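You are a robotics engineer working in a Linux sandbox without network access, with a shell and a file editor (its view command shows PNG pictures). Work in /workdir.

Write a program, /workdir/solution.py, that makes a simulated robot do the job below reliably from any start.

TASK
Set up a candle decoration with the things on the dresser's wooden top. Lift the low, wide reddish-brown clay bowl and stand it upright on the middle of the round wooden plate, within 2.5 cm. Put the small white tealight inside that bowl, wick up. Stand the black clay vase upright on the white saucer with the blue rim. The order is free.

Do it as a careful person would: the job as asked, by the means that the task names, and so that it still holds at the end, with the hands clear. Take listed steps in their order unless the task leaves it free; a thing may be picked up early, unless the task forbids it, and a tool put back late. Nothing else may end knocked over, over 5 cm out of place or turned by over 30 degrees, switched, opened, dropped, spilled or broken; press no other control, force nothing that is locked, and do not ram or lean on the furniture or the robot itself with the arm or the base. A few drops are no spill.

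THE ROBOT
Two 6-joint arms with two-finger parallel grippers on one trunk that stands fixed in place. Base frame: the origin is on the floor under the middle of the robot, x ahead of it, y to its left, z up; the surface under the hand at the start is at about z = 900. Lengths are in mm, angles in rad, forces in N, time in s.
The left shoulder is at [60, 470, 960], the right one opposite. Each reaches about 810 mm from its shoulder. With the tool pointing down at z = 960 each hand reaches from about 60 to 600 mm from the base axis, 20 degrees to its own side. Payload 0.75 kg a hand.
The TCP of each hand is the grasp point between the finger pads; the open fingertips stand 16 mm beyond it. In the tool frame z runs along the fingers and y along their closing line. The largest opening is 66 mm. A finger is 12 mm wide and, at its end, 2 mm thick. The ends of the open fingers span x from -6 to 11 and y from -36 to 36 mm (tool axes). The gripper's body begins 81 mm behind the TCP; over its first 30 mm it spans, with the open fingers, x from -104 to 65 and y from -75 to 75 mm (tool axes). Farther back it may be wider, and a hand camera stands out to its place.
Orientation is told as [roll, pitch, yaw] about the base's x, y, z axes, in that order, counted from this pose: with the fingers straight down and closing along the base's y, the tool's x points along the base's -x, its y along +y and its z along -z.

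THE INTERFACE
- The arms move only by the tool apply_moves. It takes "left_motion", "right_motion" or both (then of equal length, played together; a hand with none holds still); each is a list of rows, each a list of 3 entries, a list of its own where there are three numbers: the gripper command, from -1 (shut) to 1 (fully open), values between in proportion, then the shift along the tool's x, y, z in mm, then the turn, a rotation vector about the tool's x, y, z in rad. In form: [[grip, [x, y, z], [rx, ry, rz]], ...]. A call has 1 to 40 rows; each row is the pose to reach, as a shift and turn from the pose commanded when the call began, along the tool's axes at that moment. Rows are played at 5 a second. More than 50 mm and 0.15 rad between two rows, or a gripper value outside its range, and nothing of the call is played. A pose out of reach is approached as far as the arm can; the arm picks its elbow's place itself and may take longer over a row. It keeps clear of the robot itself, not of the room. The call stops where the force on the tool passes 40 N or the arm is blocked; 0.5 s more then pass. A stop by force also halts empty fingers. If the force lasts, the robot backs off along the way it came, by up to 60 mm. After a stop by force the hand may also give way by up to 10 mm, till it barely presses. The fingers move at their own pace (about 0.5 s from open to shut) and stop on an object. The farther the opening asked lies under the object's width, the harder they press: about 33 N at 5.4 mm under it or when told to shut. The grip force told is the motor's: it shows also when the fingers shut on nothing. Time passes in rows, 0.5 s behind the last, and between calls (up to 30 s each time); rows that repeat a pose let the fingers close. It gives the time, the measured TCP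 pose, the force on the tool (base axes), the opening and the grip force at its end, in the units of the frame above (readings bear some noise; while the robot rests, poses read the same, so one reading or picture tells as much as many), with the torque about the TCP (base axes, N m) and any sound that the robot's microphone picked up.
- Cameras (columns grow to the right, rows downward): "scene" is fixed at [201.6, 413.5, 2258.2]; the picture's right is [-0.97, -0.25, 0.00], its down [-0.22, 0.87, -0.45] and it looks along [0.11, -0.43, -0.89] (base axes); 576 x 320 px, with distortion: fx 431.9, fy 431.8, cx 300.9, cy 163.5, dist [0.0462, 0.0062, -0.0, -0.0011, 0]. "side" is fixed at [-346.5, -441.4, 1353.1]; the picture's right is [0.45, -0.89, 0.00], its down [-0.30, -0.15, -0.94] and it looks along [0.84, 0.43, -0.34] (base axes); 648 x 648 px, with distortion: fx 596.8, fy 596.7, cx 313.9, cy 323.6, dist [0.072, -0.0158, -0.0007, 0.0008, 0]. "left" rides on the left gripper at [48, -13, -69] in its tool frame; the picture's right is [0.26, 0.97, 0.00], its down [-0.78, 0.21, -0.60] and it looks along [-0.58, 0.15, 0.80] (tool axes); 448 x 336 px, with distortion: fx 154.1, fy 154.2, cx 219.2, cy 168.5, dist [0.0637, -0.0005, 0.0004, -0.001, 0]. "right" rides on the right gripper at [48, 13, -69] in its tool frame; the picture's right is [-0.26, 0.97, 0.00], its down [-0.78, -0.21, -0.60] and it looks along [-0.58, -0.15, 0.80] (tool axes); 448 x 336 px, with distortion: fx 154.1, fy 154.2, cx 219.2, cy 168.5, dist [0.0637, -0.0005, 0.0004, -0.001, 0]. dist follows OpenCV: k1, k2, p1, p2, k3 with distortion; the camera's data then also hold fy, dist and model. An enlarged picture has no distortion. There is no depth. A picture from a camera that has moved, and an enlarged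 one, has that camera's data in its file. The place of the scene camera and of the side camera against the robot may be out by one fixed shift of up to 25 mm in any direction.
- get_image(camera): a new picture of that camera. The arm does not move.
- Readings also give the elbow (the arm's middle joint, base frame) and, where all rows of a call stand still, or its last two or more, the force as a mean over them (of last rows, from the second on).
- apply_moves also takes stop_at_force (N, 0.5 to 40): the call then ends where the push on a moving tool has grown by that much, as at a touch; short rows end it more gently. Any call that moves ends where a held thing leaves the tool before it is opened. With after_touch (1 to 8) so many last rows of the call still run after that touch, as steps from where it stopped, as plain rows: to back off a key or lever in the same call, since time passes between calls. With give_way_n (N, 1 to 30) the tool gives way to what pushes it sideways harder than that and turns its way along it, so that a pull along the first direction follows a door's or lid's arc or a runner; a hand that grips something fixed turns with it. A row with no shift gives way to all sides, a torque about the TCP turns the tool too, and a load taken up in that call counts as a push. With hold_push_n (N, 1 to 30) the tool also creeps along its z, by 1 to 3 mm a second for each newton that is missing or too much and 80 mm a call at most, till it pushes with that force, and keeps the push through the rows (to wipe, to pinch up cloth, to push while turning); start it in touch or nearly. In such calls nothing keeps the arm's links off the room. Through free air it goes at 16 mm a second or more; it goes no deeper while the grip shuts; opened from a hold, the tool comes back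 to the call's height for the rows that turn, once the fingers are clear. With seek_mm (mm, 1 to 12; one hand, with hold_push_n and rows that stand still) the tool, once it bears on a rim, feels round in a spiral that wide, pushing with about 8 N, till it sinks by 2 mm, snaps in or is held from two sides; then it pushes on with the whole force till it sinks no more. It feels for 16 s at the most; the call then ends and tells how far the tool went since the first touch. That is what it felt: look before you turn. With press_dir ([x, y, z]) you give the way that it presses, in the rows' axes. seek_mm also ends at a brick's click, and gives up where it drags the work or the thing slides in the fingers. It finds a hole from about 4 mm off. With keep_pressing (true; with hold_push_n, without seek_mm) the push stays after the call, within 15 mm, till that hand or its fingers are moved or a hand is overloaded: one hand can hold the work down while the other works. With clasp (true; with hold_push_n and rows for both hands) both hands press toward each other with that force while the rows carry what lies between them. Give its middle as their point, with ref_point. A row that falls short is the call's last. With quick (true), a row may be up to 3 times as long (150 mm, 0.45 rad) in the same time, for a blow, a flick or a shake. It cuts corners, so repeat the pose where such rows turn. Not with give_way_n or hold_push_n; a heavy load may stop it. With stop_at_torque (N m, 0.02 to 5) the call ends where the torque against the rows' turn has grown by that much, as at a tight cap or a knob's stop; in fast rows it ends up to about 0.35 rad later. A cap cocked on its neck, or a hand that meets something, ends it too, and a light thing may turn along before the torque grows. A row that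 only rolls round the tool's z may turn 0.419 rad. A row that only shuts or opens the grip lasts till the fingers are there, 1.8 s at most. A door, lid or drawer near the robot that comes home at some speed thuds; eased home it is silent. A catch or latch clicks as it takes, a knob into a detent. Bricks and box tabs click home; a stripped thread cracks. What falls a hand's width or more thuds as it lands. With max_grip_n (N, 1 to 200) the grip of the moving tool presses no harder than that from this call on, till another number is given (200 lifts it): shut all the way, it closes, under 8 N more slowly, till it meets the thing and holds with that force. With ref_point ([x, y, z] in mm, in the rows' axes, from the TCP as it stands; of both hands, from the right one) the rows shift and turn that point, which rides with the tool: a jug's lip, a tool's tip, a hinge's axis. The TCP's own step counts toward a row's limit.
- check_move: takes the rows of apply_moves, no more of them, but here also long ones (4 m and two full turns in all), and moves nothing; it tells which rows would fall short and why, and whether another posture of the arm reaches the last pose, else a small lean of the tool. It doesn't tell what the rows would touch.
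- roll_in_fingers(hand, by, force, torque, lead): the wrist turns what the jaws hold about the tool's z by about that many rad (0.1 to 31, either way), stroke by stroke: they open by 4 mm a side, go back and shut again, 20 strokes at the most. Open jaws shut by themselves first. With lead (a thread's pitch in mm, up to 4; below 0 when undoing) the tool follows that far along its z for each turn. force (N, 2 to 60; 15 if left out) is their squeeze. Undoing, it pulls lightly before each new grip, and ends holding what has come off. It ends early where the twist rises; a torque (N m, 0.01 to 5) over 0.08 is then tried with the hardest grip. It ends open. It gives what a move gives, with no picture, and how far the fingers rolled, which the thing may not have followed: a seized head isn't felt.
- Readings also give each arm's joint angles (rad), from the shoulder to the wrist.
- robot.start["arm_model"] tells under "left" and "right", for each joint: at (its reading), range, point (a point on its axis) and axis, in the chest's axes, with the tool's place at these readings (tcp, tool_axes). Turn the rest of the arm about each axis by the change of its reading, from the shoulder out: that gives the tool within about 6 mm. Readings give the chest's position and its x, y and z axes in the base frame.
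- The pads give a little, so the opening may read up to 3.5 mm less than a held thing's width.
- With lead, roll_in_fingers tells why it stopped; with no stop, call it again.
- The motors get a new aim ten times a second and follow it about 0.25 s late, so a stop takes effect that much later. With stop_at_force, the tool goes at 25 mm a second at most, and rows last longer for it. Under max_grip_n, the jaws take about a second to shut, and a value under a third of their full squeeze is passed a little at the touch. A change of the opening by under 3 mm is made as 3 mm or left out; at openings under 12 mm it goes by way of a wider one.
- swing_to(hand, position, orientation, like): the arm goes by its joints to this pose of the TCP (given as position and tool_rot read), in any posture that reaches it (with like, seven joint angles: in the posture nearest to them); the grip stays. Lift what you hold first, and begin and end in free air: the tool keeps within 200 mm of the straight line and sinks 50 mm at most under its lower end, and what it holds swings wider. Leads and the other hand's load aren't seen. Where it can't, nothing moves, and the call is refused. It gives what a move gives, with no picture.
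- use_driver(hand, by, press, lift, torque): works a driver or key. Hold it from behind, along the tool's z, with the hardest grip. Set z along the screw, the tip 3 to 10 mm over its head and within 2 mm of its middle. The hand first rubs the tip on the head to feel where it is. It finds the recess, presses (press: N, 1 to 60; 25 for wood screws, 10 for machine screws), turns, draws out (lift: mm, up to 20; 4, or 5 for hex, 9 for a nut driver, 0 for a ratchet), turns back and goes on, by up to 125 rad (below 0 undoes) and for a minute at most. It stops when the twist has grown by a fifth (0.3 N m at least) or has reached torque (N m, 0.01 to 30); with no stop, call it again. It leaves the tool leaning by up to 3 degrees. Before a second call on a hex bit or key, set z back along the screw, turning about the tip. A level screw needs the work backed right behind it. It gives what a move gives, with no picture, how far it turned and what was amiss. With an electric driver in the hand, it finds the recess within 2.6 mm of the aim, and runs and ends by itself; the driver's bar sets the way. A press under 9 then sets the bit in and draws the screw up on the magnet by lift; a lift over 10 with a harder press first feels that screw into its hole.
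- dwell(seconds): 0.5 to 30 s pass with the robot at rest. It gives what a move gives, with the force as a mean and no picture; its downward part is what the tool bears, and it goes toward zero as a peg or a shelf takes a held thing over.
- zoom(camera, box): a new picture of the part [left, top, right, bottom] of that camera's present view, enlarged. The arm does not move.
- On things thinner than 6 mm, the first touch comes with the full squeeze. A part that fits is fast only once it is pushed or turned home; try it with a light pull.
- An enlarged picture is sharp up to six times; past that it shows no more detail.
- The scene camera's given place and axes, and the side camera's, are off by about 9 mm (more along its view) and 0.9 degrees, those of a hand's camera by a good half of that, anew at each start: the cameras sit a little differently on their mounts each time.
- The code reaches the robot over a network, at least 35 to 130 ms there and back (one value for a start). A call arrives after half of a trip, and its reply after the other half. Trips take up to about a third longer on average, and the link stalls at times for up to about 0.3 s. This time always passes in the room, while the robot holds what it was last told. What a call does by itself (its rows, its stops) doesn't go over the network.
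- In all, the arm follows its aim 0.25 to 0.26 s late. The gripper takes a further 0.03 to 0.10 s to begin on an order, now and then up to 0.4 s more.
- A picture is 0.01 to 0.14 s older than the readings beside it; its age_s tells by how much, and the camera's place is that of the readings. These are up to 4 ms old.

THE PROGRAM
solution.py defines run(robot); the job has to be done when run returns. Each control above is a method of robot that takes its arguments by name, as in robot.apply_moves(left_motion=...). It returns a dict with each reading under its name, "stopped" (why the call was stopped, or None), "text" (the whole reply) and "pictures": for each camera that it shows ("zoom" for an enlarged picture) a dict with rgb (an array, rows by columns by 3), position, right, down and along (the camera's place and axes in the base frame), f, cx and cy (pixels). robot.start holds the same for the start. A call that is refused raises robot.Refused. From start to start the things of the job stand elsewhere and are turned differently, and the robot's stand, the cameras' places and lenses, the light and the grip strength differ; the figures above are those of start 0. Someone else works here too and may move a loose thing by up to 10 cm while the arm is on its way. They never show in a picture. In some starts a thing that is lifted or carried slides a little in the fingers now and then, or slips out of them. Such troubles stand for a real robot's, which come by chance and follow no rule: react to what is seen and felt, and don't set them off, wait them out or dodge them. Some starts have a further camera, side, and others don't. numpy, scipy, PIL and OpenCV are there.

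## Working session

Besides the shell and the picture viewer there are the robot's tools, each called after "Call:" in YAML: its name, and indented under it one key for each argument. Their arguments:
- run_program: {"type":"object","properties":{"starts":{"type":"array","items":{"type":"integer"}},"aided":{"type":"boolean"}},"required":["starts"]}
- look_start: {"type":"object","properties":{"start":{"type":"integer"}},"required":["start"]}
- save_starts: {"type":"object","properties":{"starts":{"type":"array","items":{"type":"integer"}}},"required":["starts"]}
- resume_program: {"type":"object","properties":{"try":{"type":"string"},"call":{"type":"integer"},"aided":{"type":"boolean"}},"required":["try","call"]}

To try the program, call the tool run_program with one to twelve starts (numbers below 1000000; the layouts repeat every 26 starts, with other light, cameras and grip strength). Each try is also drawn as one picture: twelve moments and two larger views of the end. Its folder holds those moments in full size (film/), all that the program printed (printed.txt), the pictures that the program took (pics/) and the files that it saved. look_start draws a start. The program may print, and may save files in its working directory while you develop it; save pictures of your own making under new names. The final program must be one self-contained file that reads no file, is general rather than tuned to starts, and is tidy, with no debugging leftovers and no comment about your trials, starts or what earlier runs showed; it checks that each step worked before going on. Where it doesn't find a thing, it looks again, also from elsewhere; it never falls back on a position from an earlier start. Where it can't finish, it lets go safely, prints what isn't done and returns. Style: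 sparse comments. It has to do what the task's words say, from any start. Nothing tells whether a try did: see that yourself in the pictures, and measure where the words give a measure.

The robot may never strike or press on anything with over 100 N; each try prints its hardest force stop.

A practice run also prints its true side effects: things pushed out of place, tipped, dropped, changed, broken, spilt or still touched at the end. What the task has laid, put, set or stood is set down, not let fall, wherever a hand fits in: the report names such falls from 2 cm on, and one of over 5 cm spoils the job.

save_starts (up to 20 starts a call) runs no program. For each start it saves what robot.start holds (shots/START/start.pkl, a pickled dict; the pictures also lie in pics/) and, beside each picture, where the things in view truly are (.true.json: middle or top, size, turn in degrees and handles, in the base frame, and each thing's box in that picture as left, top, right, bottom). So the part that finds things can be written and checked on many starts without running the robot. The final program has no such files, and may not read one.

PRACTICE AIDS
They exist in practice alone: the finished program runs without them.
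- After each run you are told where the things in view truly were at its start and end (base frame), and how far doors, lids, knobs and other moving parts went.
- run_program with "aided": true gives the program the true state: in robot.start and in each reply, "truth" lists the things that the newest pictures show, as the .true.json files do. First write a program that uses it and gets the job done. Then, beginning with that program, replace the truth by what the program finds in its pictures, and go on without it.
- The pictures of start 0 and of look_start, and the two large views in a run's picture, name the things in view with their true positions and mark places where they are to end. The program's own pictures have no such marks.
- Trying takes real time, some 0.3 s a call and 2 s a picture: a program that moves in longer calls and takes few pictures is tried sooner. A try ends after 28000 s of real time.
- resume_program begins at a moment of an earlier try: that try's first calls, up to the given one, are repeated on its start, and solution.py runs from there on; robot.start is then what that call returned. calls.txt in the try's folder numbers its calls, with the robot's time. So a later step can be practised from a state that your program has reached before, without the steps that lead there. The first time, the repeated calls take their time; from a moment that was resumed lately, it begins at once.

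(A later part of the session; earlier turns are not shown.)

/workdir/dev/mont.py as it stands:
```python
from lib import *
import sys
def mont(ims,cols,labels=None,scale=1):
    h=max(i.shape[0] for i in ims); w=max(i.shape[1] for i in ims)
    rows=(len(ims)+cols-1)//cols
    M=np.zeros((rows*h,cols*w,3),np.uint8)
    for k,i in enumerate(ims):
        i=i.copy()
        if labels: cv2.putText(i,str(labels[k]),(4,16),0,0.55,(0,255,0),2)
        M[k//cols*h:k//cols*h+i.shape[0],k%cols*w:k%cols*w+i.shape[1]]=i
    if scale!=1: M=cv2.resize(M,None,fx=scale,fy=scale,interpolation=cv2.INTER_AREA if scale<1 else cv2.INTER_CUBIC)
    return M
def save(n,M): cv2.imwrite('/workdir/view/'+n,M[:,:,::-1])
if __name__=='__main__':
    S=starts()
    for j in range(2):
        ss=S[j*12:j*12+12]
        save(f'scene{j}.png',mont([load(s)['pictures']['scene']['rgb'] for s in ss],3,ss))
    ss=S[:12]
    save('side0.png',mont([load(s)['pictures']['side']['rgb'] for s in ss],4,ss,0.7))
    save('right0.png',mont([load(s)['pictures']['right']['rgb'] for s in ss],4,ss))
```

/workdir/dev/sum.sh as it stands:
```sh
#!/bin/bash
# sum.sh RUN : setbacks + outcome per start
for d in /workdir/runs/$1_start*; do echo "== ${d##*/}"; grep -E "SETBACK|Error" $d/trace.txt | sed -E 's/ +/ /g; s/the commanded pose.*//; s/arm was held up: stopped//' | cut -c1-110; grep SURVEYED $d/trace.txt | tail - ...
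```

```bash
cd /workdir; dev/sum.sh 018; cat dev/tr.sh; cut -c1-190 runs/018_start15/trace.txt | sed -n 1,140p
```

```text
== 018_start10
 20.4 SETBACK the tealight is not where it was
 231.0 SETBACK the vase slid in the fingers
 292.4 SURVEYED ['bowl', 'tealight', 'vase'] {'pla
== 018_start12
 158.3 SURVEYED ['bowl', 'tealight', 'vase'] {'pla
== 018_start14
 62.6 SETBACK the tealight is not in the fingers
 114.4 SETBACK the bowl is not where it was
 307.7 SURVEYED ['bowl', 'tealight', 'vase'] {'pla
== 018_start15
 42.0 SETBACK the tealight is not in the fingers
 88.7 SETBACK the bowl is not where it was
 151.7 SETBACK the bowl is not where it was
 214.8 SETBACK the bowl is not where it was
 185.5 SURVEYED [] {'plate': [621, 52, 900], 'sauc
== 018_start16
 240.1 SURVEYED ['bowl', 'tealight', 'vase'] {'sau
== 018_start7
 59.7 SETBACK can't get the tealight over the bowl
 259.8 SURVEYED ['bowl', 'tealight', 'vase'] {'pla
#!/bin/bash
# tr.sh RUN t0 t1 [regex]
awk -v a=$2 -v b=$3 '$1+0>=a && $1+0<=b' /workdir/runs/$1/trace.txt | grep -E "${4:-.}" | sed -E 's/ learnt.*//; s/ +/ /g; s/\[ /[/g; s/get_image //; s/.camera.: //; s/ shown / sh /; s/ score / sc /' | cut -c1-170
   0.0       true bowl [372.0, 145.0, 934.0] 0 [900.0, 967.0]
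   0.0       true plate [625.0, 61.0, 908.0] 0 [900.0, 916.0]
   0.0       true tealight [412.0, -34.0, 908.0] 0 [900.0, 916.0]
   0.0       true vase [530.0, -432.0, 993.0] 0 [900.0, 1086.0]
   0.0       true saucer [421.0, -259.0, 908.0] 0 [900.0, 916.0]
   1.8 ## survey
   8.4 go l [ 166.6  277.5 1125. ] tilt -1 roll -61 w 441 miss [0.4 0.3 0.4] F 14 gap 66.0 learnt [[0, 0, 0, 0, 0, 0], [0, 0, 0, 0, 0, 0]] way [1, -1, 1, 1, 1, 1] missed [1, 0, 0, 2, 3, 3] q
  12.6 go l [ 189.9  469.9 1125. ] tilt 0 roll 0 w 402 miss [2.  0.2 0.4] F 6 gap 66.0 learnt [[0, 0, 0, 0, 0, 0], [1, 0, 0, 0, 0, 0]] way [1, -1, 1, 0, 1, 1] missed [2, 4, -3, 0, -4, 3] q [
  12.6 pic 0 get_image {'camera': 'left'}
  12.6 mount left [ 40.7 -14.5 -83.3] 0.86
  15.0 go r [ 201.2 -301.4 1125. ] tilt -1 roll 50 w 440 miss [0.3 0.9 0.4] F 14 gap 66.0 learnt [[0, 0, 0, 0, 0, 0], [0, 0, 0, 0, 0, 0]] way [-1, -1, 1, 0, 1, -1] missed [3, 7, -6, -2, 7, 3
  18.5 go r [ 189.9 -470.1 1125. ] tilt 0 roll 0 w 403 miss [ 0.6 -1.2  0.3] F 11 gap 66.0 learnt [[1, 1, 0, 0, 0, 0], [0, 0, -1, 0, 0, 0]] way [-1, -1, 1, 0, 1, -1] missed [-9, 1, -1, 2, 0,
  18.5 pic 1 get_image {'camera': 'right'}
  18.5 mount right [ 42.5  11.2 -80. ] 1.0
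  18.5 pic 2 zoom {'camera': 'scene', 'box': [89, 50, 576, 320]}
  18.5    seen vase [ 515.6 -400.3  904.6] lean [0.1 0.1] shown 1.00 fit 0.80 score 0.80 err [-14.4  31.7   4.6]
  18.5    seen bowl [358.8 182.6 905.2] lean [-0.1  0. ] shown 1.00 fit 0.60 score 0.60 err [-13.2  37.6   5.2]
  18.5    seen tealight [365.2 195.3 910.2] lean [-0.1 -0.7] shown 1.00 fit 0.19 score 0.19 err [-46.8 229.3  10.2]
  18.5    seen saucer [ 404.7 -228.3  911.4] lean [ 0. -0.] shown 1.00 fit 1.00 score 1.00 err [-16.3  30.7  11.4]
  18.5    seen plate [614.2  97.5 896. ] lean [-0.   0.1] shown 1.00 fit 1.00 score 1.00 err [-10.8  36.5  -4. ]
  18.5    seen tealight [399.5   3.5 899.4] lean [ 0. -0.] shown 1.00 fit 0.87 score 0.87 err [-12.5  37.5  -0.6]
  18.5 SURVEYED [] {'plate': [614, 98, 900], 'saucer': [405, -228, 900], 'tealight': [399, 4, 900], 'bowl': [359, 183, 900], 'vase': [516, -400, 900]}
  18.5 ## put_in_bowl left
  18.5 ## take left tealight [358.8 182.6 900. ]
  23.1 go l [ 189.4  292.  1125. ] tilt 8 roll 0 w 426 miss [-0.4  0.6  1. ] F 13 gap 66.0 learnt [[0, 2, -1, 0, 0, 0], [1, 1, -2, 0, 0, 0]] way [-1, 1, -1, 0, -1, 1] missed [0, -7, 2, 2, -2
  30.6 go l [ 390.8   15.4 1017.5] tilt 15 roll 0 w 574 miss [ 0.  -1.1 -0.8] F 13 gap 66.0 learnt [[0, 2, -1, 0, 0, 0], [1, -1, -2, 0, 0, 0]] way [0, 1, -1, 0, -1, 0] missed [0, 3, -4, 0, 2
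  30.6 pic 3 get_image {'camera': 'left'}
  30.6 mount left [ 40.8 -14.2 -84.1] 0.97
  30.6    seen tealight [405.2 -45.1 911.1] lean [-1.9  0.4] shown 1.00 fit 1.00 score 1.00 err [ -6.8 -11.1  11.1]
  30.6       level l [406.  -41.6 900. ] skew [-1.4  1.3  0.4] raised -9.3
  32.2 fingers l 60 -> 60.0 0.1 miss [-1.2 -0.1 -2.3]
  33.6 go l [ 387.4  -14.1 1013.4] tilt 20 roll 0 w 575 miss [-0.6 -0.6  2.7] F 10 gap 60.0 learnt [[0, 2, -2, 0, 0, 0], [1, 0, -2, 0, 0, 0]] way [-1, 1, 1, -1, -1, 1] missed [-1, -2, -4, 1,
  33.6 pic 4 get_image {'camera': 'left'}
  33.6    seen tealight [406.7 -41.9 898.3] lean [-1.   0.3] shown 1.00 fit 1.00 score 1.00 err [-5.3 -7.9 -1.7]
  33.6       level l [407.2 -40.  900. ] skew [-2.1  1.9  0.6] raised -7.2
  36.7 go l [399.2 -28.2 956.4] tilt 17 roll 0 w 575 miss [-0.3 -0.7  1.5] F 28 gap 60.0 learnt [[-1, 2, -2, 0, 0, 0], [1, -1, -4, 0, 0, 0]] way [1, 1, -1, -1, -1, 1] missed [2, -1, -1, -5, 
  36.7 pic 5 get_image {'camera': 'left'}
  36.7    seen tealight [408.5 -39.5 898.5] lean [-1.   0.3] shown 1.00 fit 1.00 score 1.00 err [-3.5 -5.5 -1.5]
  36.7       level l [408.8 -38.5 900. ] skew [-2.9  2.6  0.9] raised -5.5
  39.0       true tealight [459.0, 48.0, 908.0] 0 [900.0, 916.0]
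  39.0 go l [408.8 -38.5 908.5] tilt 16 roll 0 w 575 miss [-0.6 -0.   0.1] F 30 gap 60.0 learnt [[-1, 1, -3, 0, 0, 0], [0, -2, -4, 0, 0, 0]] way [1, 1, -1, -1, -1, 1] missed [-1, -5, 10, 1, 
  42.0 fingers l 0 -> 0.0 19.7 miss [-0.9  0.2 -2.9]
  42.0 SETBACK the tealight is not in the fingers
  42.0 ## recover
  43.9 fingers l 30 -> 30.0 0.1 miss [-1.6  0.8 -3.3]
  47.0 go l [401.  -25.8 969.5] tilt 17 roll 0 w 574 miss [0.3 0.5 3.8] F 26 gap 30.0 learnt [[-1, 1, -3, 0, 0, 0], [0, -3, -4, 0, 0, 0]] way [0, -1, 1, 0, -1, -1] missed [0, -4, -4, 1, 6, -
  55.4 go l [ 184.6  288.7 1125. ] tilt 16 roll 0 w 408 miss [ 0.4 -0.6 -1.9] F 13 gap 30.0 learnt [[-1, -2, -3, 0, 0, 0], [0, -3, -5, 0, 0, 0]] way [1, -1, 1, -1, 1, 1] missed [4, 1, 6, -4,
  58.7 go l [ 189.9  469.9 1125. ] tilt 0 roll 0 w 404 miss [ 0.5  0.5 -1.1] F 15 gap 30.0 learnt [[-1, 0, -3, 0, 0, 0], [0, -3, -3, 0, 0, 0]] way [1, 1, -1, 1, 1, -1] missed [0, 3, 2, 3, 0,
  59.7 fingers l 66.0 -> 66.0 0.1 miss [ 0.5  0.1 -1.3]
  59.7 ## survey
  59.7 pic 6 zoom {'camera': 'scene', 'box': [89, 50, 576, 320]}
  59.7    seen vase [ 522.2 -445.4  904.4] lean [0.1 0.1] shown 1.00 fit 0.78 score 0.78 err [ -7.8 -13.4   4.4]
  59.7    seen bowl [366.4 138.7 901.9] lean [-0.1  0. ] shown 1.00 fit 0.63 score 0.63 err [-5.6 -6.3  1.9]
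  59.7    seen tealight [378.  150.4 906.8] lean [0.  0.1] shown 1.00 fit 0.16 score 0.16 err [-81.  102.4   6.8]
  59.7    seen saucer [ 411.2 -273.5  911.4] lean [ 0. -0.] shown 1.00 fit 1.00 score 1.00 err [ -9.8 -14.5  11.4]
  59.7    seen plate [620.7  52.4 896.1] lean [-0.   0.1] shown 1.00 fit 1.00 score 1.00 err [-4.3 -8.6 -3.9]
  59.7    seen tealight [452.3  37.6 904.6] lean [0. 0.] shown 1.00 fit 0.90 score 0.90 err [ -6.7 -10.4   4.6]
  59.7 SURVEYED [] {'plate': [621, 52, 900], 'saucer': [411, -273, 900], 'tealight': [452, 38, 900], 'bowl': [366, 139, 900], 'vase': [522, -445, 900]}
  59.7 ## put_in_bowl left
  59.7 ## take left tealight [366.4 138.7 900. ]
  63.5 go l [ 207.8  307.  1125. ] tilt 9 roll -3 w 423 miss [-0.3  0.6  0.4] F 13 gap 66.0 learnt [[0, 1, -1, 0, 0, 0], [1, -2, -3, 0, 0, 0]] way [-1, 1, -1, 1, -1, -1] missed [0, -6, 4, 3,
  71.8 go l [ 440.3   50.7 1014.6] tilt 16 roll -3 w 575 miss [-0.5 -0.4  0.7] F 11 gap 66.0 learnt [[0, 0, -1, 0, 0, 0], [1, -2, -3, 0, 0, 0]] way [0, 1, -1, 1, -1, -1] missed [0, 0, -2, 2,
  71.8 pic 7 get_image {'camera': 'left'}
  71.8    seen tealight [453.7  36.9 905.9] lean [-1.5  0.7] shown 1.00 fit 1.00 score 1.00 err [ -5.3 -11.1   5.9]
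  71.8       level l [454.9  39.8 900. ] skew [-1.5  0.6  0.4] raised -5.7
  73.4 fingers l 60 -> 60.0 0.1 miss [-0.7  0.5 -1.8]
  74.9 go l [449.6  45.6 955.4] tilt 11 roll -3 w 574 miss [-0.2 -0.   1.5] F 21 gap 60.0 learnt [[0, 0, -2, 0, 0, 0], [0, -3, -3, 0, 0, 0]] way [1, 1, 1, -1, -1, 1] missed [2, -2, -1, -2, 2
  74.9 pic 8 get_image {'camera': 'left'}
  74.9    seen tealight [456.2  41.1 898.8] lean [-1.3  0.4] shown 1.00 fit 1.00 score 1.00 err [-2.8 -6.9 -1.2]
  74.9       level l [456.5  42.3 900. ] skew [-2.6  1.2  0.6] raised -4.4
  76.7 go l [456.5  42.3 906. ] tilt 8 roll -3 w 574 miss [ 0.5 -0.7 -0.3] F 29 gap 60.0 learnt [[0, 0, -2, 0, 0, 0], [0, -4, -3, 0, 0, 0]] way [1, 1, 0, -1, -1, 1] missed [3, 2, -2, -6, -1,
  79.1 fingers l 0 -> 36.0 24.6 miss [ 0.3  0.2 -1.1]
  81.0       true tealight [458.0, 47.0, 949.0] 3 [940.0, 958.0]
  81.0 go l [456.2  42.2 945.1] tilt 11 roll -3 w 576 miss [-0.   0.4 -3.8] F 34 gap 36.3 learnt [[0, 0, -2, 0, 0, 0], [0, -4, -4, 0, 0, 0]] way [0, -1, 0, -1, 1, 1] missed [1, 2, 8, -2, -7,
  83.3       true tealight [457.0, 48.0, 999.0] 8 [988.0, 1010.0]
  83.3 go l [ 455.8   42.3 1005.1] tilt 18 roll -3 w 575 miss [ 0.2 -0.3  3.8] F 10 gap 36.0 learnt [[0, 3, -2, 0, 0, 0], [0, -3, -3, 0, 0, 0]] way [0, -1, 1, -1, -1, 1] missed [1, -8, 5, -5
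  88.7       true tealight [371.0, 144.0, 1007.0] 9 [996.0, 1018.0]
  88.7 go l [ 366.8  137.8 1004.8] tilt 0 roll 0 w 524 miss [-1.4  1.3 -1.6] F 25 gap 36.0 learnt [[0, 0, -2, 0, 0, 0], [0, -3, -5, 0, 0, 0]] way [1, -1, 1, 1, -1, 1] missed [0, -1, 7, 1, 2,
  88.7 pic 9 get_image {'camera': 'left'}
  88.7    seen tealight [365.9 138.7 997.4] lean [6.5 5.4] shown 0.65 fit 0.97 score 0.80 err [-5.1 -5.3  1.4]
  88.7    seen bowl [358.8 141.1 892.6] lean [-1.5 -0.2] shown 0.60 fit 0.41 score 0.32 err [-13.2  -3.9  -7.4]
  88.7 SETBACK the bowl is not where it was
  88.7 ## recover
  88.7 ## put_down left [456.5  42.3 900. ]
  94.8       true tealight [456.0, 49.0, 1001.0] 7 [990.0, 1012.0]
  94.8 go l [ 455.4   43.  1005.1] tilt 18 roll 0 w 576 miss [ 0.9 -1.4  1.6] F 21 gap 36.0 learnt [[0, 0, -1, 0, 0, 0], [0, -3, -2, 0, 0, 0]] way [0, 1, 1, -1, -1, 1] missed [1, -7, 8, -4, 
  94.8 ## set_down left 96.27266854022866 12
  98.0       true tealight [456.0, 49.0, 918.0] 1 [909.0, 926.0]
  98.0 go l [455.4  43.  919.2] tilt 9 roll 0 w 574 miss [ 0.8 -0.2  0.5] F 19 gap 36.0 learnt [[0, 0, -2, 0, 0, 0], [0, -3, -5, 0, 0, 0]] way [0, 1, 1, 0, -1, 1] missed [1, 0, -2, 1, 1, 0] 
  98.8       true tealight [457.0, 48.0, 916.0] 1 [907.0, 925.0]
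  99.7       true tealight [456.0, 49.0, 910.0] 2 [901.0, 919.0]
 100.6 touch l [454.8  43.  909.3] lowest 883.2 F [-20.  21.  -2.]
 102.8       true tealight [456.0, 49.0, 908.0] 0 [900.0, 916.0]
 102.8 fingers l 60 -> 59.1 0.1 miss [-0.5 -0.2  1.2]
 105.6 go l [447.6  51.4 987.3] tilt 13 roll 0 w 576 miss [ 0.8  0.9 -3.1] F 32 gap 59.1 learnt [[0, 0, -2, 0, 0, 0], [0, -3, -6, 0, 0, 0]] way [0, -1, 1, 0, 1, -1] missed [0, -6, 19, 5, -13
 105.6 pic 10 get_image {'camera': 'left'}
 105.6    seen tealight [453.3  43.1 900.3] lean [-0.7  0.1] shown 1.00 fit 1.00 score 1.00 err [-2.7 -5.9  0.3]
 105.6       level l [453.5  44.3 900. ] skew [-3.2  1.7  0.8] raised -4.7
 107.8 fingers l 64.6 -> 65.1 0.1 miss [ 0.8  1.3 -8.2]
 110.8 go l [ 437.6   59.8 1053.8] tilt 18 roll 0 w 575 miss [-0.9  0.4  1.7] F 24 gap 65.1 learnt [[0, 3, -2, 0, 0, 0], [0, -3, -4, 0, 0, 0]] way [1, -1, 1, -1, -1, 0] missed [-1, -8, 8, 2,
 119.5 go l [ 209.   308.1 1125. ] tilt 0 roll 0 w 443 miss [-1.   0.6 -0.6] F 15 gap 65.1 learnt [[0, 1, -2, 0, 0, 0], [0, -3, -4, 0, 0, 0]] way [1, -1, 1, 1, 1, 1] missed [-3, -3, 5, 2, 3,
 122.3 go l [ 189.9  469.9 1125. ] tilt 0 roll 0 w 403 miss [ 0.2  1.5 -0. ] F 13 gap 65.1 learnt [[0, 0, -1, 0, 0, 0], [0, -4, -3, 0, 0, 0]] way [1, -1, 1, 1, 1, -1] missed [7, -1, 2, 3, -2
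 123.4 fingers l 66.0 -> 65.1 0.0 miss [ 0.4  1.3 -0. ]
 123.4 ## survey
 123.4 pic 11 zoom {'camera': 'scene', 'box': [89, 50, 576, 320]}
 123.4    seen vase [ 522.2 -445.4  904.6] lean [0.1 0.1] shown 1.00 fit 0.80 score 0.80 err [ -7.8 -13.4   4.6]
 123.4    seen bowl [366.8 139.3 900.5] lean [-0.1 -0. ] shown 1.00 fit 0.64 score 0.64 err [-5.2 -5.7  0.5]
 123.4    seen tealight [378.3 150.5 905.5] lean [-0.1 -0.3] shown 1.00 fit 0.23 score 0.23 err [-77.7 101.5   5.5]
 123.4    seen saucer [ 411.2 -273.5  911.4] lean [ 0. -0.] shown 1.00 fit 1.00 score 1.00 err [ -9.8 -14.5  11.4]
 123.4    seen plate [620.7  52.4 896.1] lean [-0.   0.1] shown 1.00 fit 1.00 score 1.00 err [-4.3 -8.6 -3.9]
 123.4    seen tealight [448.6  38.  905.6] lean [0. 0.] shown 1.00 fit 0.87 score 0.87 err [ -7.4 -11.    5.6]
 123.4 SURVEYED [] {'plate': [621, 52, 900], 'saucer': [411, -273, 900], 'tealight': [449, 38, 900], 'bowl': [367, 139, 900], 'vase': [522, -445, 900]}
 123.4 ## put_in_bowl left
 123.4 ## take left tealight [366.8 139.3 900. ]
 127.3 go l [ 207.1  306.4 1125. ] tilt 9 roll 0 w 424 miss [ 0.6 -0.1 -0.2] F 13 gap 65.1 learnt [[0, 0, -1, 0, 0, 0], [2, -3, -3, 0, 0, 0]] way [-1, 1, -1, 1, -1, 1] missed [2, 2, 1, 0, 0,
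 135.6 go l [ 437.6   50.2 1014.8] tilt 15 roll 0 w 576 miss [ 0.3 -0.5  1.1] F 27 gap 65.1 learnt [[1, 0, -2, 0, 0, 0], [2, -3, -3, 0, 0, 0]] way [0, 1, -1, 0, -1, 0] missed [0, -8, 10, 2, 
 135.6 pic 12 get_image {'camera': 'left'}
 135.6    seen tealight [450.6  37.5 905.4] lean [-1.7  0.9] shown 1.00 fit 1.00 score 1.00 err [ -5.4 -11.5   5.4]
 135.6       level l [452.4  40.7 900. ] skew [-1.8  0.6  0.5] raised -5.3
 137.0 fingers l 60 -> 60.0 0.1 miss [-0.1  0.3 -0.9]
 138.7 go l [447.5  46.1 955.5] tilt 11 roll -4 w 575 miss [-0.6 -0.5  1.8] F 20 gap 60.0 learnt [[1, 0, -3, 0, 0, 0], [2, -3, -3, 0, 0, 0]] way [1, 1, 1, -1, -1, -1] missed [0, -4, 1, -3, 1
 138.7 pic 13 get_image {'camera': 'left'}
 138.7    seen tealight [453.1  42.2 898.4] lean [-1.1  0.5] shown 1.00 fit 1.00 score 1.00 err [-2.9 -6.8 -1.6]
 138.7       level l [453.6  43.3 900. ] skew [-2.9  1.1  0.7] raised -3.6
 140.5 go l [453.6  43.3 906. ] tilt 7 roll -4 w 575 miss [-0.5  0.1 -2.1] F 18 gap 60.0 learnt [[1, 0, -3, 0, 0, 0], [1, -5, -3, 0, 0, 0]] way [1, 1, 0, -1, -1, 1] missed [1, 4, -2, -3, 3, 
 142.6 fingers l 0 -> 36.3 24.5 miss [-0.9  0.6 -2.4]
 144.5       true tealight [454.0, 49.0, 945.0] 3 [936.0, 954.0]
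 144.5 go l [454.4  42.7 946.4] tilt 11 roll -4 w 576 miss [ 1.  -0.5  0.5] F 9 gap 36.3 learnt [[1, 0, -3, 0, 0, 0], [1, -3, -3, 0, 0, 0]] way [0, -1, 0, -1, 1, 1] missed [1, -4, 8, -1, -11
 146.8       true tealight [454.0, 47.0, 1000.0] 8 [989.0, 1011.0]
 146.8 go l [ 452.8   43.9 1006.4] tilt 17 roll -4 w 576 miss [0.1 1.6 2.8] F 25 gap 36.0 learnt [[1, 0, -3, 0, 0, 0], [1, -3, -4, 0, 0, 0]] way [0, -1, 1, -1, -1, 1] missed [2, -11, 10, 1, 
 151.7       true tealight [372.0, 144.0, 1006.0] 8 [996.0, 1017.0]
 151.7 go l [ 368.5  137.9 1005.8] tilt 0 roll 0 w 525 miss [-0.4  0.5 -2.4] F 24 gap 36.0 learnt [[1, -2, -3, 0, 0, 0], [1, -4, -3, 0, 0, 0]] way [1, -1, 1, 1, -1, 1] missed [1, 0, 9, 0, -3
 151.7 pic 14 get_image {'camera': 'left'}
 151.7    seen tealight [367.  139.3 997.4] lean [6.7 4.4] shown 0.67 fit 0.96 score 0.80 err [-5.  -5.7  1.4]
 151.7    seen bowl [359.1 141.9 893.6] lean [-1.2 -0.4] shown 0.61 fit 0.42 score 0.34 err [-12.9  -3.1  -6.4]
 151.7 SETBACK the bowl is not where it was
 151.7 ## recover
 151.7 ## put_down left [453.6  43.3 900. ]
 157.3       true tealight [456.0, 48.0, 1003.0] 10 [991.0, 1015.0]
 157.3 go l [ 453.4   43.7 1006.5] tilt 17 roll 0 w 575 miss [-0.4 -0.2 -1.9] F 8 gap 36.0 learnt [[1, -1, -2, 0, 0, 0], [1, -3, -1, 0, 0, 0]] way [-1, 1, 1, -1, -1, 1] missed [-1, -2, 8, -1
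```

```bash
cd /workdir/dev && cat rl.py; cat ov.py; python ov.py 018_start15 2 2 9 14
```

```text
# re-fit helpers on logged pictures
import pickle,glob,sys,time
from mont import mont,save
exec(''.join(open('/workdir/dev/%s.py'%n).read() for n in ('head','vision','motion','job')))
np.set_printoptions(precision=1,suppress=True,linewidth=200)
_C={}
def log(run):
    if run not in _C: _C[run]=pickle.load(open('/workdir/runs/%s/log.pkl'%run,'rb'))
    return _C[run]
def view(L):
    v=View(L['pic'])
    if 'pose0' in L:
        v.eye,v.axes=L['pose0']; v.logs[np.unpackbits(L['hidden'])[:v.logs[...,0].size].reshape(v.logs.shape[:2])>0]=np.nan
    return v
def draw(L,v,s,size=420,crop=True):
    uv=v.project(s.debug[0]); rgb=L['pic']['rgb']
    c=(uv.min(0)+uv.max(0))/2; h=np.ptp(uv,axis=0).max()*.62; k=size/2/h
    im=cv2.warpAffine(rgb,np.array([[k,0,size/2-k*c[0]],[0,k,size/2-k*c[1]]]),(size,size),flags=cv2.INTER_CUBIC)
    for u,a,b in zip((uv-c)*k+size/2,*s.debug[1:]): cv2.circle(im,tuple(np.int32(u+.5)),1,(0,255,0) if a>.5 else (255,255,0) if b else (0,0,255),-1)
    return im
from mont import *
import sys
log=pickle.load(open('/workdir/runs/%s/log.pkl'%sys.argv[1],'rb')); cols=int(sys.argv[2]); sc=float(sys.argv[3]); ims=[]; labs=[]
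idx=[int(a) for a in sys.argv[4:]] or range(len(log))
for i in idx:
    l=log[i]; rgb=l['pic']['rgb']; s=sc*448/rgb.shape[1]
    im=cv2.resize(rgb,None,fx=s,fy=s,interpolation=cv2.INTER_CUBIC)
    if 'hidden' in l:
        m=np.unpackbits(l['hidden'])[:rgb.shape[0]*rgb.shape[1]].reshape(rgb.shape[:2]); m=cv2.resize(m,None,fx=s,fy=s,interpolation=cv2.INTER_NEAREST)
        cv2.drawContours(im,cv2.findContours(m,cv2.RETR_LIST,cv2.CHAIN_APPROX_NONE)[0],-1,(0,200,255),1)
    for x in l['seen']:
        for u,a,b in zip(*x[4]):
            if abs(u).max()<3000: cv2.circle(im,tuple(np.int32((u+.5)*s)),1,(0,255,0) if a>.5 else (255,255,0) if b else (0,0,255),-1)
    ims.append(im); labs.append('%d %s '%(i,l['tag'])+' '.join('%s%.2f'%(x[0][0],x[3]) for x in l['seen']))
save('a.png',mont(ims,cols,labs))
```

```bash
cd /workdir && dev/tr.sh 018_start7 25 61 'seen|SETB|pic|true|go'; echo; dev/tr.sh 018_start14 50 116 'seen|SETB|pic|true|##'
```

```text
 25.5 go l [366.8 170.3 1018.5] tilt 0 roll -45 w 510 miss [-0.5 0.9 1.3] F 18 gap 66.0
 25.5 pic 3 {'left'}
 25.5 seen tealight [351.6 122.6 904.4] lean [-0.2 0.3] sh 1.00 fit 1.00 sc 1.00 err [-4.4 -5.4 4.4]
 28.2 go l [352.3 123. 1018.5] tilt 0 roll -45 w 534 miss [-0.2 -1.2 -0.1] F 24 gap 60.0
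 28.2 pic 4 {'left'}
 28.2 seen tealight [351.5 122.4 900. ] lean [1.6 -1.3] sh 1.00 fit 1.00 sc 1.00 err [-4.5 -5.6 -0. ]
 30.2 true bowl [455.0, 88.0, 934.0] 0 [900.0, 967.0]
 30.2 go l [348.7 119. 958.5] tilt 0 roll -45 w 509 miss [0.3 2.2 -2. ] F 9 gap 60.0
 30.2 true bowl [453.0, 71.0, 934.0] 0 [900.0, 967.0]
 30.2 pic 5 {'left'}
 30.2 seen tealight [350.7 121.8 896.5] lean [0.7 -0.4] sh 1.00 fit 0.99 sc 0.99 err [-5.3 -6.2 -3.5]
 32.0 go l [350.3 121.1 908.5] tilt 0 roll -45 w 486 miss [1.2 0.6 -0.4] F 8 gap 60.0
 34.2 true tealight [356.0, 122.0, 908.0] 0 [900.0, 916.0]
 36.0 true tealight [355.0, 122.0, 946.0] 0 [938.0, 954.0]
 36.0 go l [349.1 120.6 946.6] tilt 0 roll -45 w 500 miss [1.3 0.2 -0.2] F 11 gap 36.3
 37.7 true tealight [355.0, 122.0, 1003.0] 0 [995.0, 1011.0]
 37.7 go l [347.8 120.3 1003.8] tilt 0 roll -45 w 526 miss [0.3 0. -0.1] F 11 gap 36.3
 43.3 true tealight [465.0, 150.0, 1004.0] 2 [995.0, 1013.0]
 43.3 go l [458.9 150.7 1003.8] tilt 0 roll 0 w 572 miss [-1.4 -0. -2. ] F 4 gap 36.3
 43.3 pic 6 {'left'}
 43.3 seen tealight [463.5 147.5 994.4] lean [-0.6 0.6] sh 0.59 fit 1.00 sc 0.78 err [-1.5 -2.5 -0.6]
 43.3 seen bowl [448.6 67.3 902.1] lean [2.3 1. ] sh 0.51 fit 0.95 sc 0.69 err [-4.4 -3.7 2.1]
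 45.1 true tealight [466.0, 152.0, 1004.0] 3 [995.0, 1014.0]
 45.1 go l [460.3 150.8 1001.4] tilt 2 roll 0 w 575 miss [-0.3 -1.5 1. ] F 17 gap 36.3
 47.2 true tealight [450.0, 69.0, 1005.0] 10 [993.0, 1018.0]
 47.2 go l [444.4 69.3 1004.2] tilt 13 roll 0 w 574 miss [-0. -0.9 3.5] F 19 gap 36.3
 47.2 pic 7 {'left'}
 47.2 seen tealight [448.2 65.1 991.3] lean [-4.9 -12.3] sh 0.59 fit 0.99 sc 0.77 err [-1.8 -3.9 -1.7]
 47.2 seen bowl [453.7 64.6 891.4] lean [-0.6 -11.2] sh 0.77 fit 0.53 sc 0.47 err [0.7 -6.4 -8.6]
 49.8 true tealight [438.0, 63.0, 982.0] 12 [970.0, 995.0]
 49.8 go l [432.4 65.8 983. ] tilt 0 roll 0 w 575 miss [0.3 1.4 -2.5] F 9 gap 36.3
 49.8 pic 8 {'left'}
 49.8 seen tealight [434.1 61. 975.3] lean [0.4 -2.7] sh 0.58 fit 0.86 sc 0.67 err [-3.9 -2. 5.3]
 49.8 seen bowl [438.2 66.9 890.5] lean [-0.8 2.4] sh 0.72 fit 0.68 sc 0.59 err [-14.8 -4.1 -9.5]
 51.3 true tealight [447.0, 67.0, 970.0] 10 [958.0, 982.0]
 51.3 go l [442.2 68.2 983. ] tilt 1 roll 0 w 575 miss [0.2 -0.4 0.2] F 9 gap 36.3
 51.3 pic 9 {'left'}
 51.3 seen tealight [444.2 65. 972.4] lean [-0.4 -1.6] sh 0.59 fit 0.95 sc 0.74 err [-2.8 -2. 14.4]
 51.3 seen bowl [442.4 66.5 905.1] lean [-1.9 3.9] sh 0.77 fit 0.61 sc 0.55 err [-10.6 -4.5 5.1]
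 53.1 true tealight [452.0, 70.0, 978.0] 8 [966.0, 989.0]
 53.1 go l [447.2 69.6 983. ] tilt 4 roll 0 w 575 miss [0.5 -1.3 -2.3] F 11 gap 36.3
 53.1 pic 10 {'left'}
 53.1 seen tealight [449.4 67. 974.9] lean [-1.7 -4.7] sh 0.59 fit 1.00 sc 0.78 err [-2.6 -2. 8.9]
 53.1 seen bowl [443.6 74.5 900.6] lean [6.1 -1.9] sh 0.71 fit 0.42 sc 0.36 err [-9.4 3.5 0.6]
 54.3 true tealight [445.0, 66.0, 977.0] 12 [964.0, 990.0]
 54.3 go l [439.5 66.8 982.9] tilt 6 roll 0 w 574 miss [-0.3 0.2 0.1] F 13 gap 36.0
 54.3 pic 11 {'left'}
 54.3 seen tealight [442.4 62.6 972.7] lean [-2.6 -6.6] sh 0.60 fit 0.94 sc 0.75 err [-2.6 -3.4 8.7]
 54.3 seen bowl [446.2 61.8 896.1] lean [-3.1 -1.8] sh 0.75 fit 0.55 sc 0.49 err [-6.8 -9.2 -3.9]
 56.1 true tealight [448.0, 65.0, 968.0] 11 [956.0, 981.0]
 56.1 go l [443.3 66.7 983. ] tilt 3 roll 0 w 575 miss [0.9 0.3 4.8] F 28 gap 36.0
 56.1 pic 12 {'left'}
 56.1 seen tealight [444.6 63.1 967.8] lean [0.3 -3.2] sh 0.60 fit 0.95 sc 0.75 err [-3.4 -1.9 11.8]
 56.1 seen bowl [442.1 65.2 903. ] lean [-2.9 4.7] sh 0.78 fit 0.64 sc 0.58 err [-10.9 -5.8 3. ]
 57.9 true tealight [453.0, 69.0, 973.0] 8 [962.0, 985.0]
 57.9 go l [447.6 69.7 983. ] tilt 5 roll 0 w 575 miss [-0.4 -0.5 2. ] F 15 gap 36.0
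 57.9 pic 13 {'left'}
 57.9 seen tealight [450.5 66.6 970.7] lean [-0.6 -5.9] sh 0.60 fit 1.00 sc 0.79 err [-2.5 -2.4 8.7]
 57.9 seen bowl [443.6 67.3 904.6] lean [-0.9 6.3] sh 0.80 fit 0.89 sc 0.81 err [-9.4 -3.7 4.6]
 59.7 true tealight [458.0, 68.0, 951.0] 5 [941.0, 961.0]
 59.7 go l [452.2 68.4 955. ] tilt 7 roll 0 w 575 miss [-1.3 -0.5 0.3] F 8 gap 36.0
 59.7 SETBACK can't get the tealight over the bowl

 56.0 pic 8 {'left'}
 56.0 seen tealight [290.5 -73.8 896.3] lean [0.1 -0.3] sh 1.00 fit 1.00 sc 1.00 err [-0.5 -1.8 -3.7]
 58.8 pic 9 {'left'}
 58.8 seen tealight [290. -73.8 899.8] lean [-0.3 0.1] sh 1.00 fit 1.00 sc 1.00 err [-1. -0.8 -0.2]
 60.5 true tealight [330.0, -120.0, 908.0] 0 [900.0, 916.0]
 62.6 SETBACK the tealight is not in the fingers
 62.6 ## recover
 79.2 ## survey
 79.2 pic 10 {'right'}
 79.2 pic 11 zoom {'scene', 'box': [130, 89, 545, 320]}
 79.2 seen vase [442.4 -363.7 900.7] lean [-0.1 0. ] sh 1.00 fit 0.71 sc 0.71 err [-34.6 21.3 0.7]
 79.2 seen bowl [441.3 168.2 901.6] lean [-0.1 -0. ] sh 1.00 fit 0.80 sc 0.80 err [-24.7 20.2 1.6]
 79.2 seen tealight [472. 162.4 907.3] lean [0.4 1.6] sh 1.00 fit 0.31 sc 0.31 err [142. 282.4 7.3]
 79.2 seen saucer [337.1 -209.9 905.9] lean [-0. -0.] sh 1.00 fit 1.00 sc 1.00 err [-32.9 24.1 5.9]
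 79.2 seen plate [481.7 -63.3 890.4] lean [-0. 0.] sh 1.00 fit 0.79 sc 0.79 err [-28.3 20.7 -9.6]
 79.2 seen tealight [299.5 -96.2 905.3] lean [0. 0.] sh 1.00 fit 1.00 sc 1.00 err [-30.5 23.8 5.3]
 79.2 ## put_in_bowl left
 79.2 ## take left tealight [441.3 168.2 900. ]
 92.3 pic 12 {'left'}
 92.3 seen tealight [328.3 -120.9 897.3] lean [-0.1 -0.6] sh 1.00 fit 1.00 sc 1.00 err [-1.7 -0.9 -2.7]
 95.4 pic 13 {'left'}
 95.4 seen tealight [328.9 -121.3 898.8] lean [-0.6 -0.2] sh 1.00 fit 1.00 sc 1.00 err [-1.1 -1.3 -1.2]
 100.8 true tealight [331.0, -119.0, 909.0] 0 [901.0, 917.0]
 103.3 true tealight [331.0, -119.0, 951.0] 3 [942.0, 960.0]
 105.0 true tealight [330.0, -119.0, 1008.0] 8 [996.0, 1019.0]
 109.8 true tealight [447.0, 168.0, 1005.0] 26 [988.0, 1022.0]
 109.8 pic 14 {'left'}
 109.8 seen tealight [443.7 169.5 999.4] lean [21. 14.8] sh 0.61 fit 0.77 sc 0.61 err [-3.3 1.5 11.4]
 109.8 seen bowl [465.9 143.7 900.1] lean [-3.9 -1.3] sh 0.53 fit 0.78 sc 0.58 err [-0.1 -4.3 0.1]
 111.4 true tealight [445.0, 169.0, 1007.0] 22 [992.0, 1022.0]
 114.4 true tealight [465.0, 152.0, 1003.0] 22 [988.0, 1018.0]
 114.4 pic 15 {'left'}
 114.4 seen tealight [461.9 152.9 999.6] lean [19. 15.1] sh 0.60 fit 1.00 sc 0.79 err [-3.1 0.9 11.6]
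 114.4 seen bowl [454.7 153.7 897.8] lean [-2.3 2.1] sh 0.74 fit 0.40 sc 0.36 err [-11.3 5.7 -2.2]
 114.4 SETBACK the bowl is not where it was
 114.4 ## recover
 114.4 ## put_down left [328.7 -120.8 900. ]
```

```bash
cd /workdir/dev && python ov.py 018_start15 2 1.6 9 14 && cp ../view/a.png ../view/b.png && python ov.py 018_start7 3 1.3 6 7 8 10 11 13 && cp ../view/a.png ../view/c.png && python ov.py 018_start14 2 1.6 14 15; ls ../view | head
```

```text
a.png
b.png
c.png
right0.png
scene0.png
scene1.png
side0.png
```

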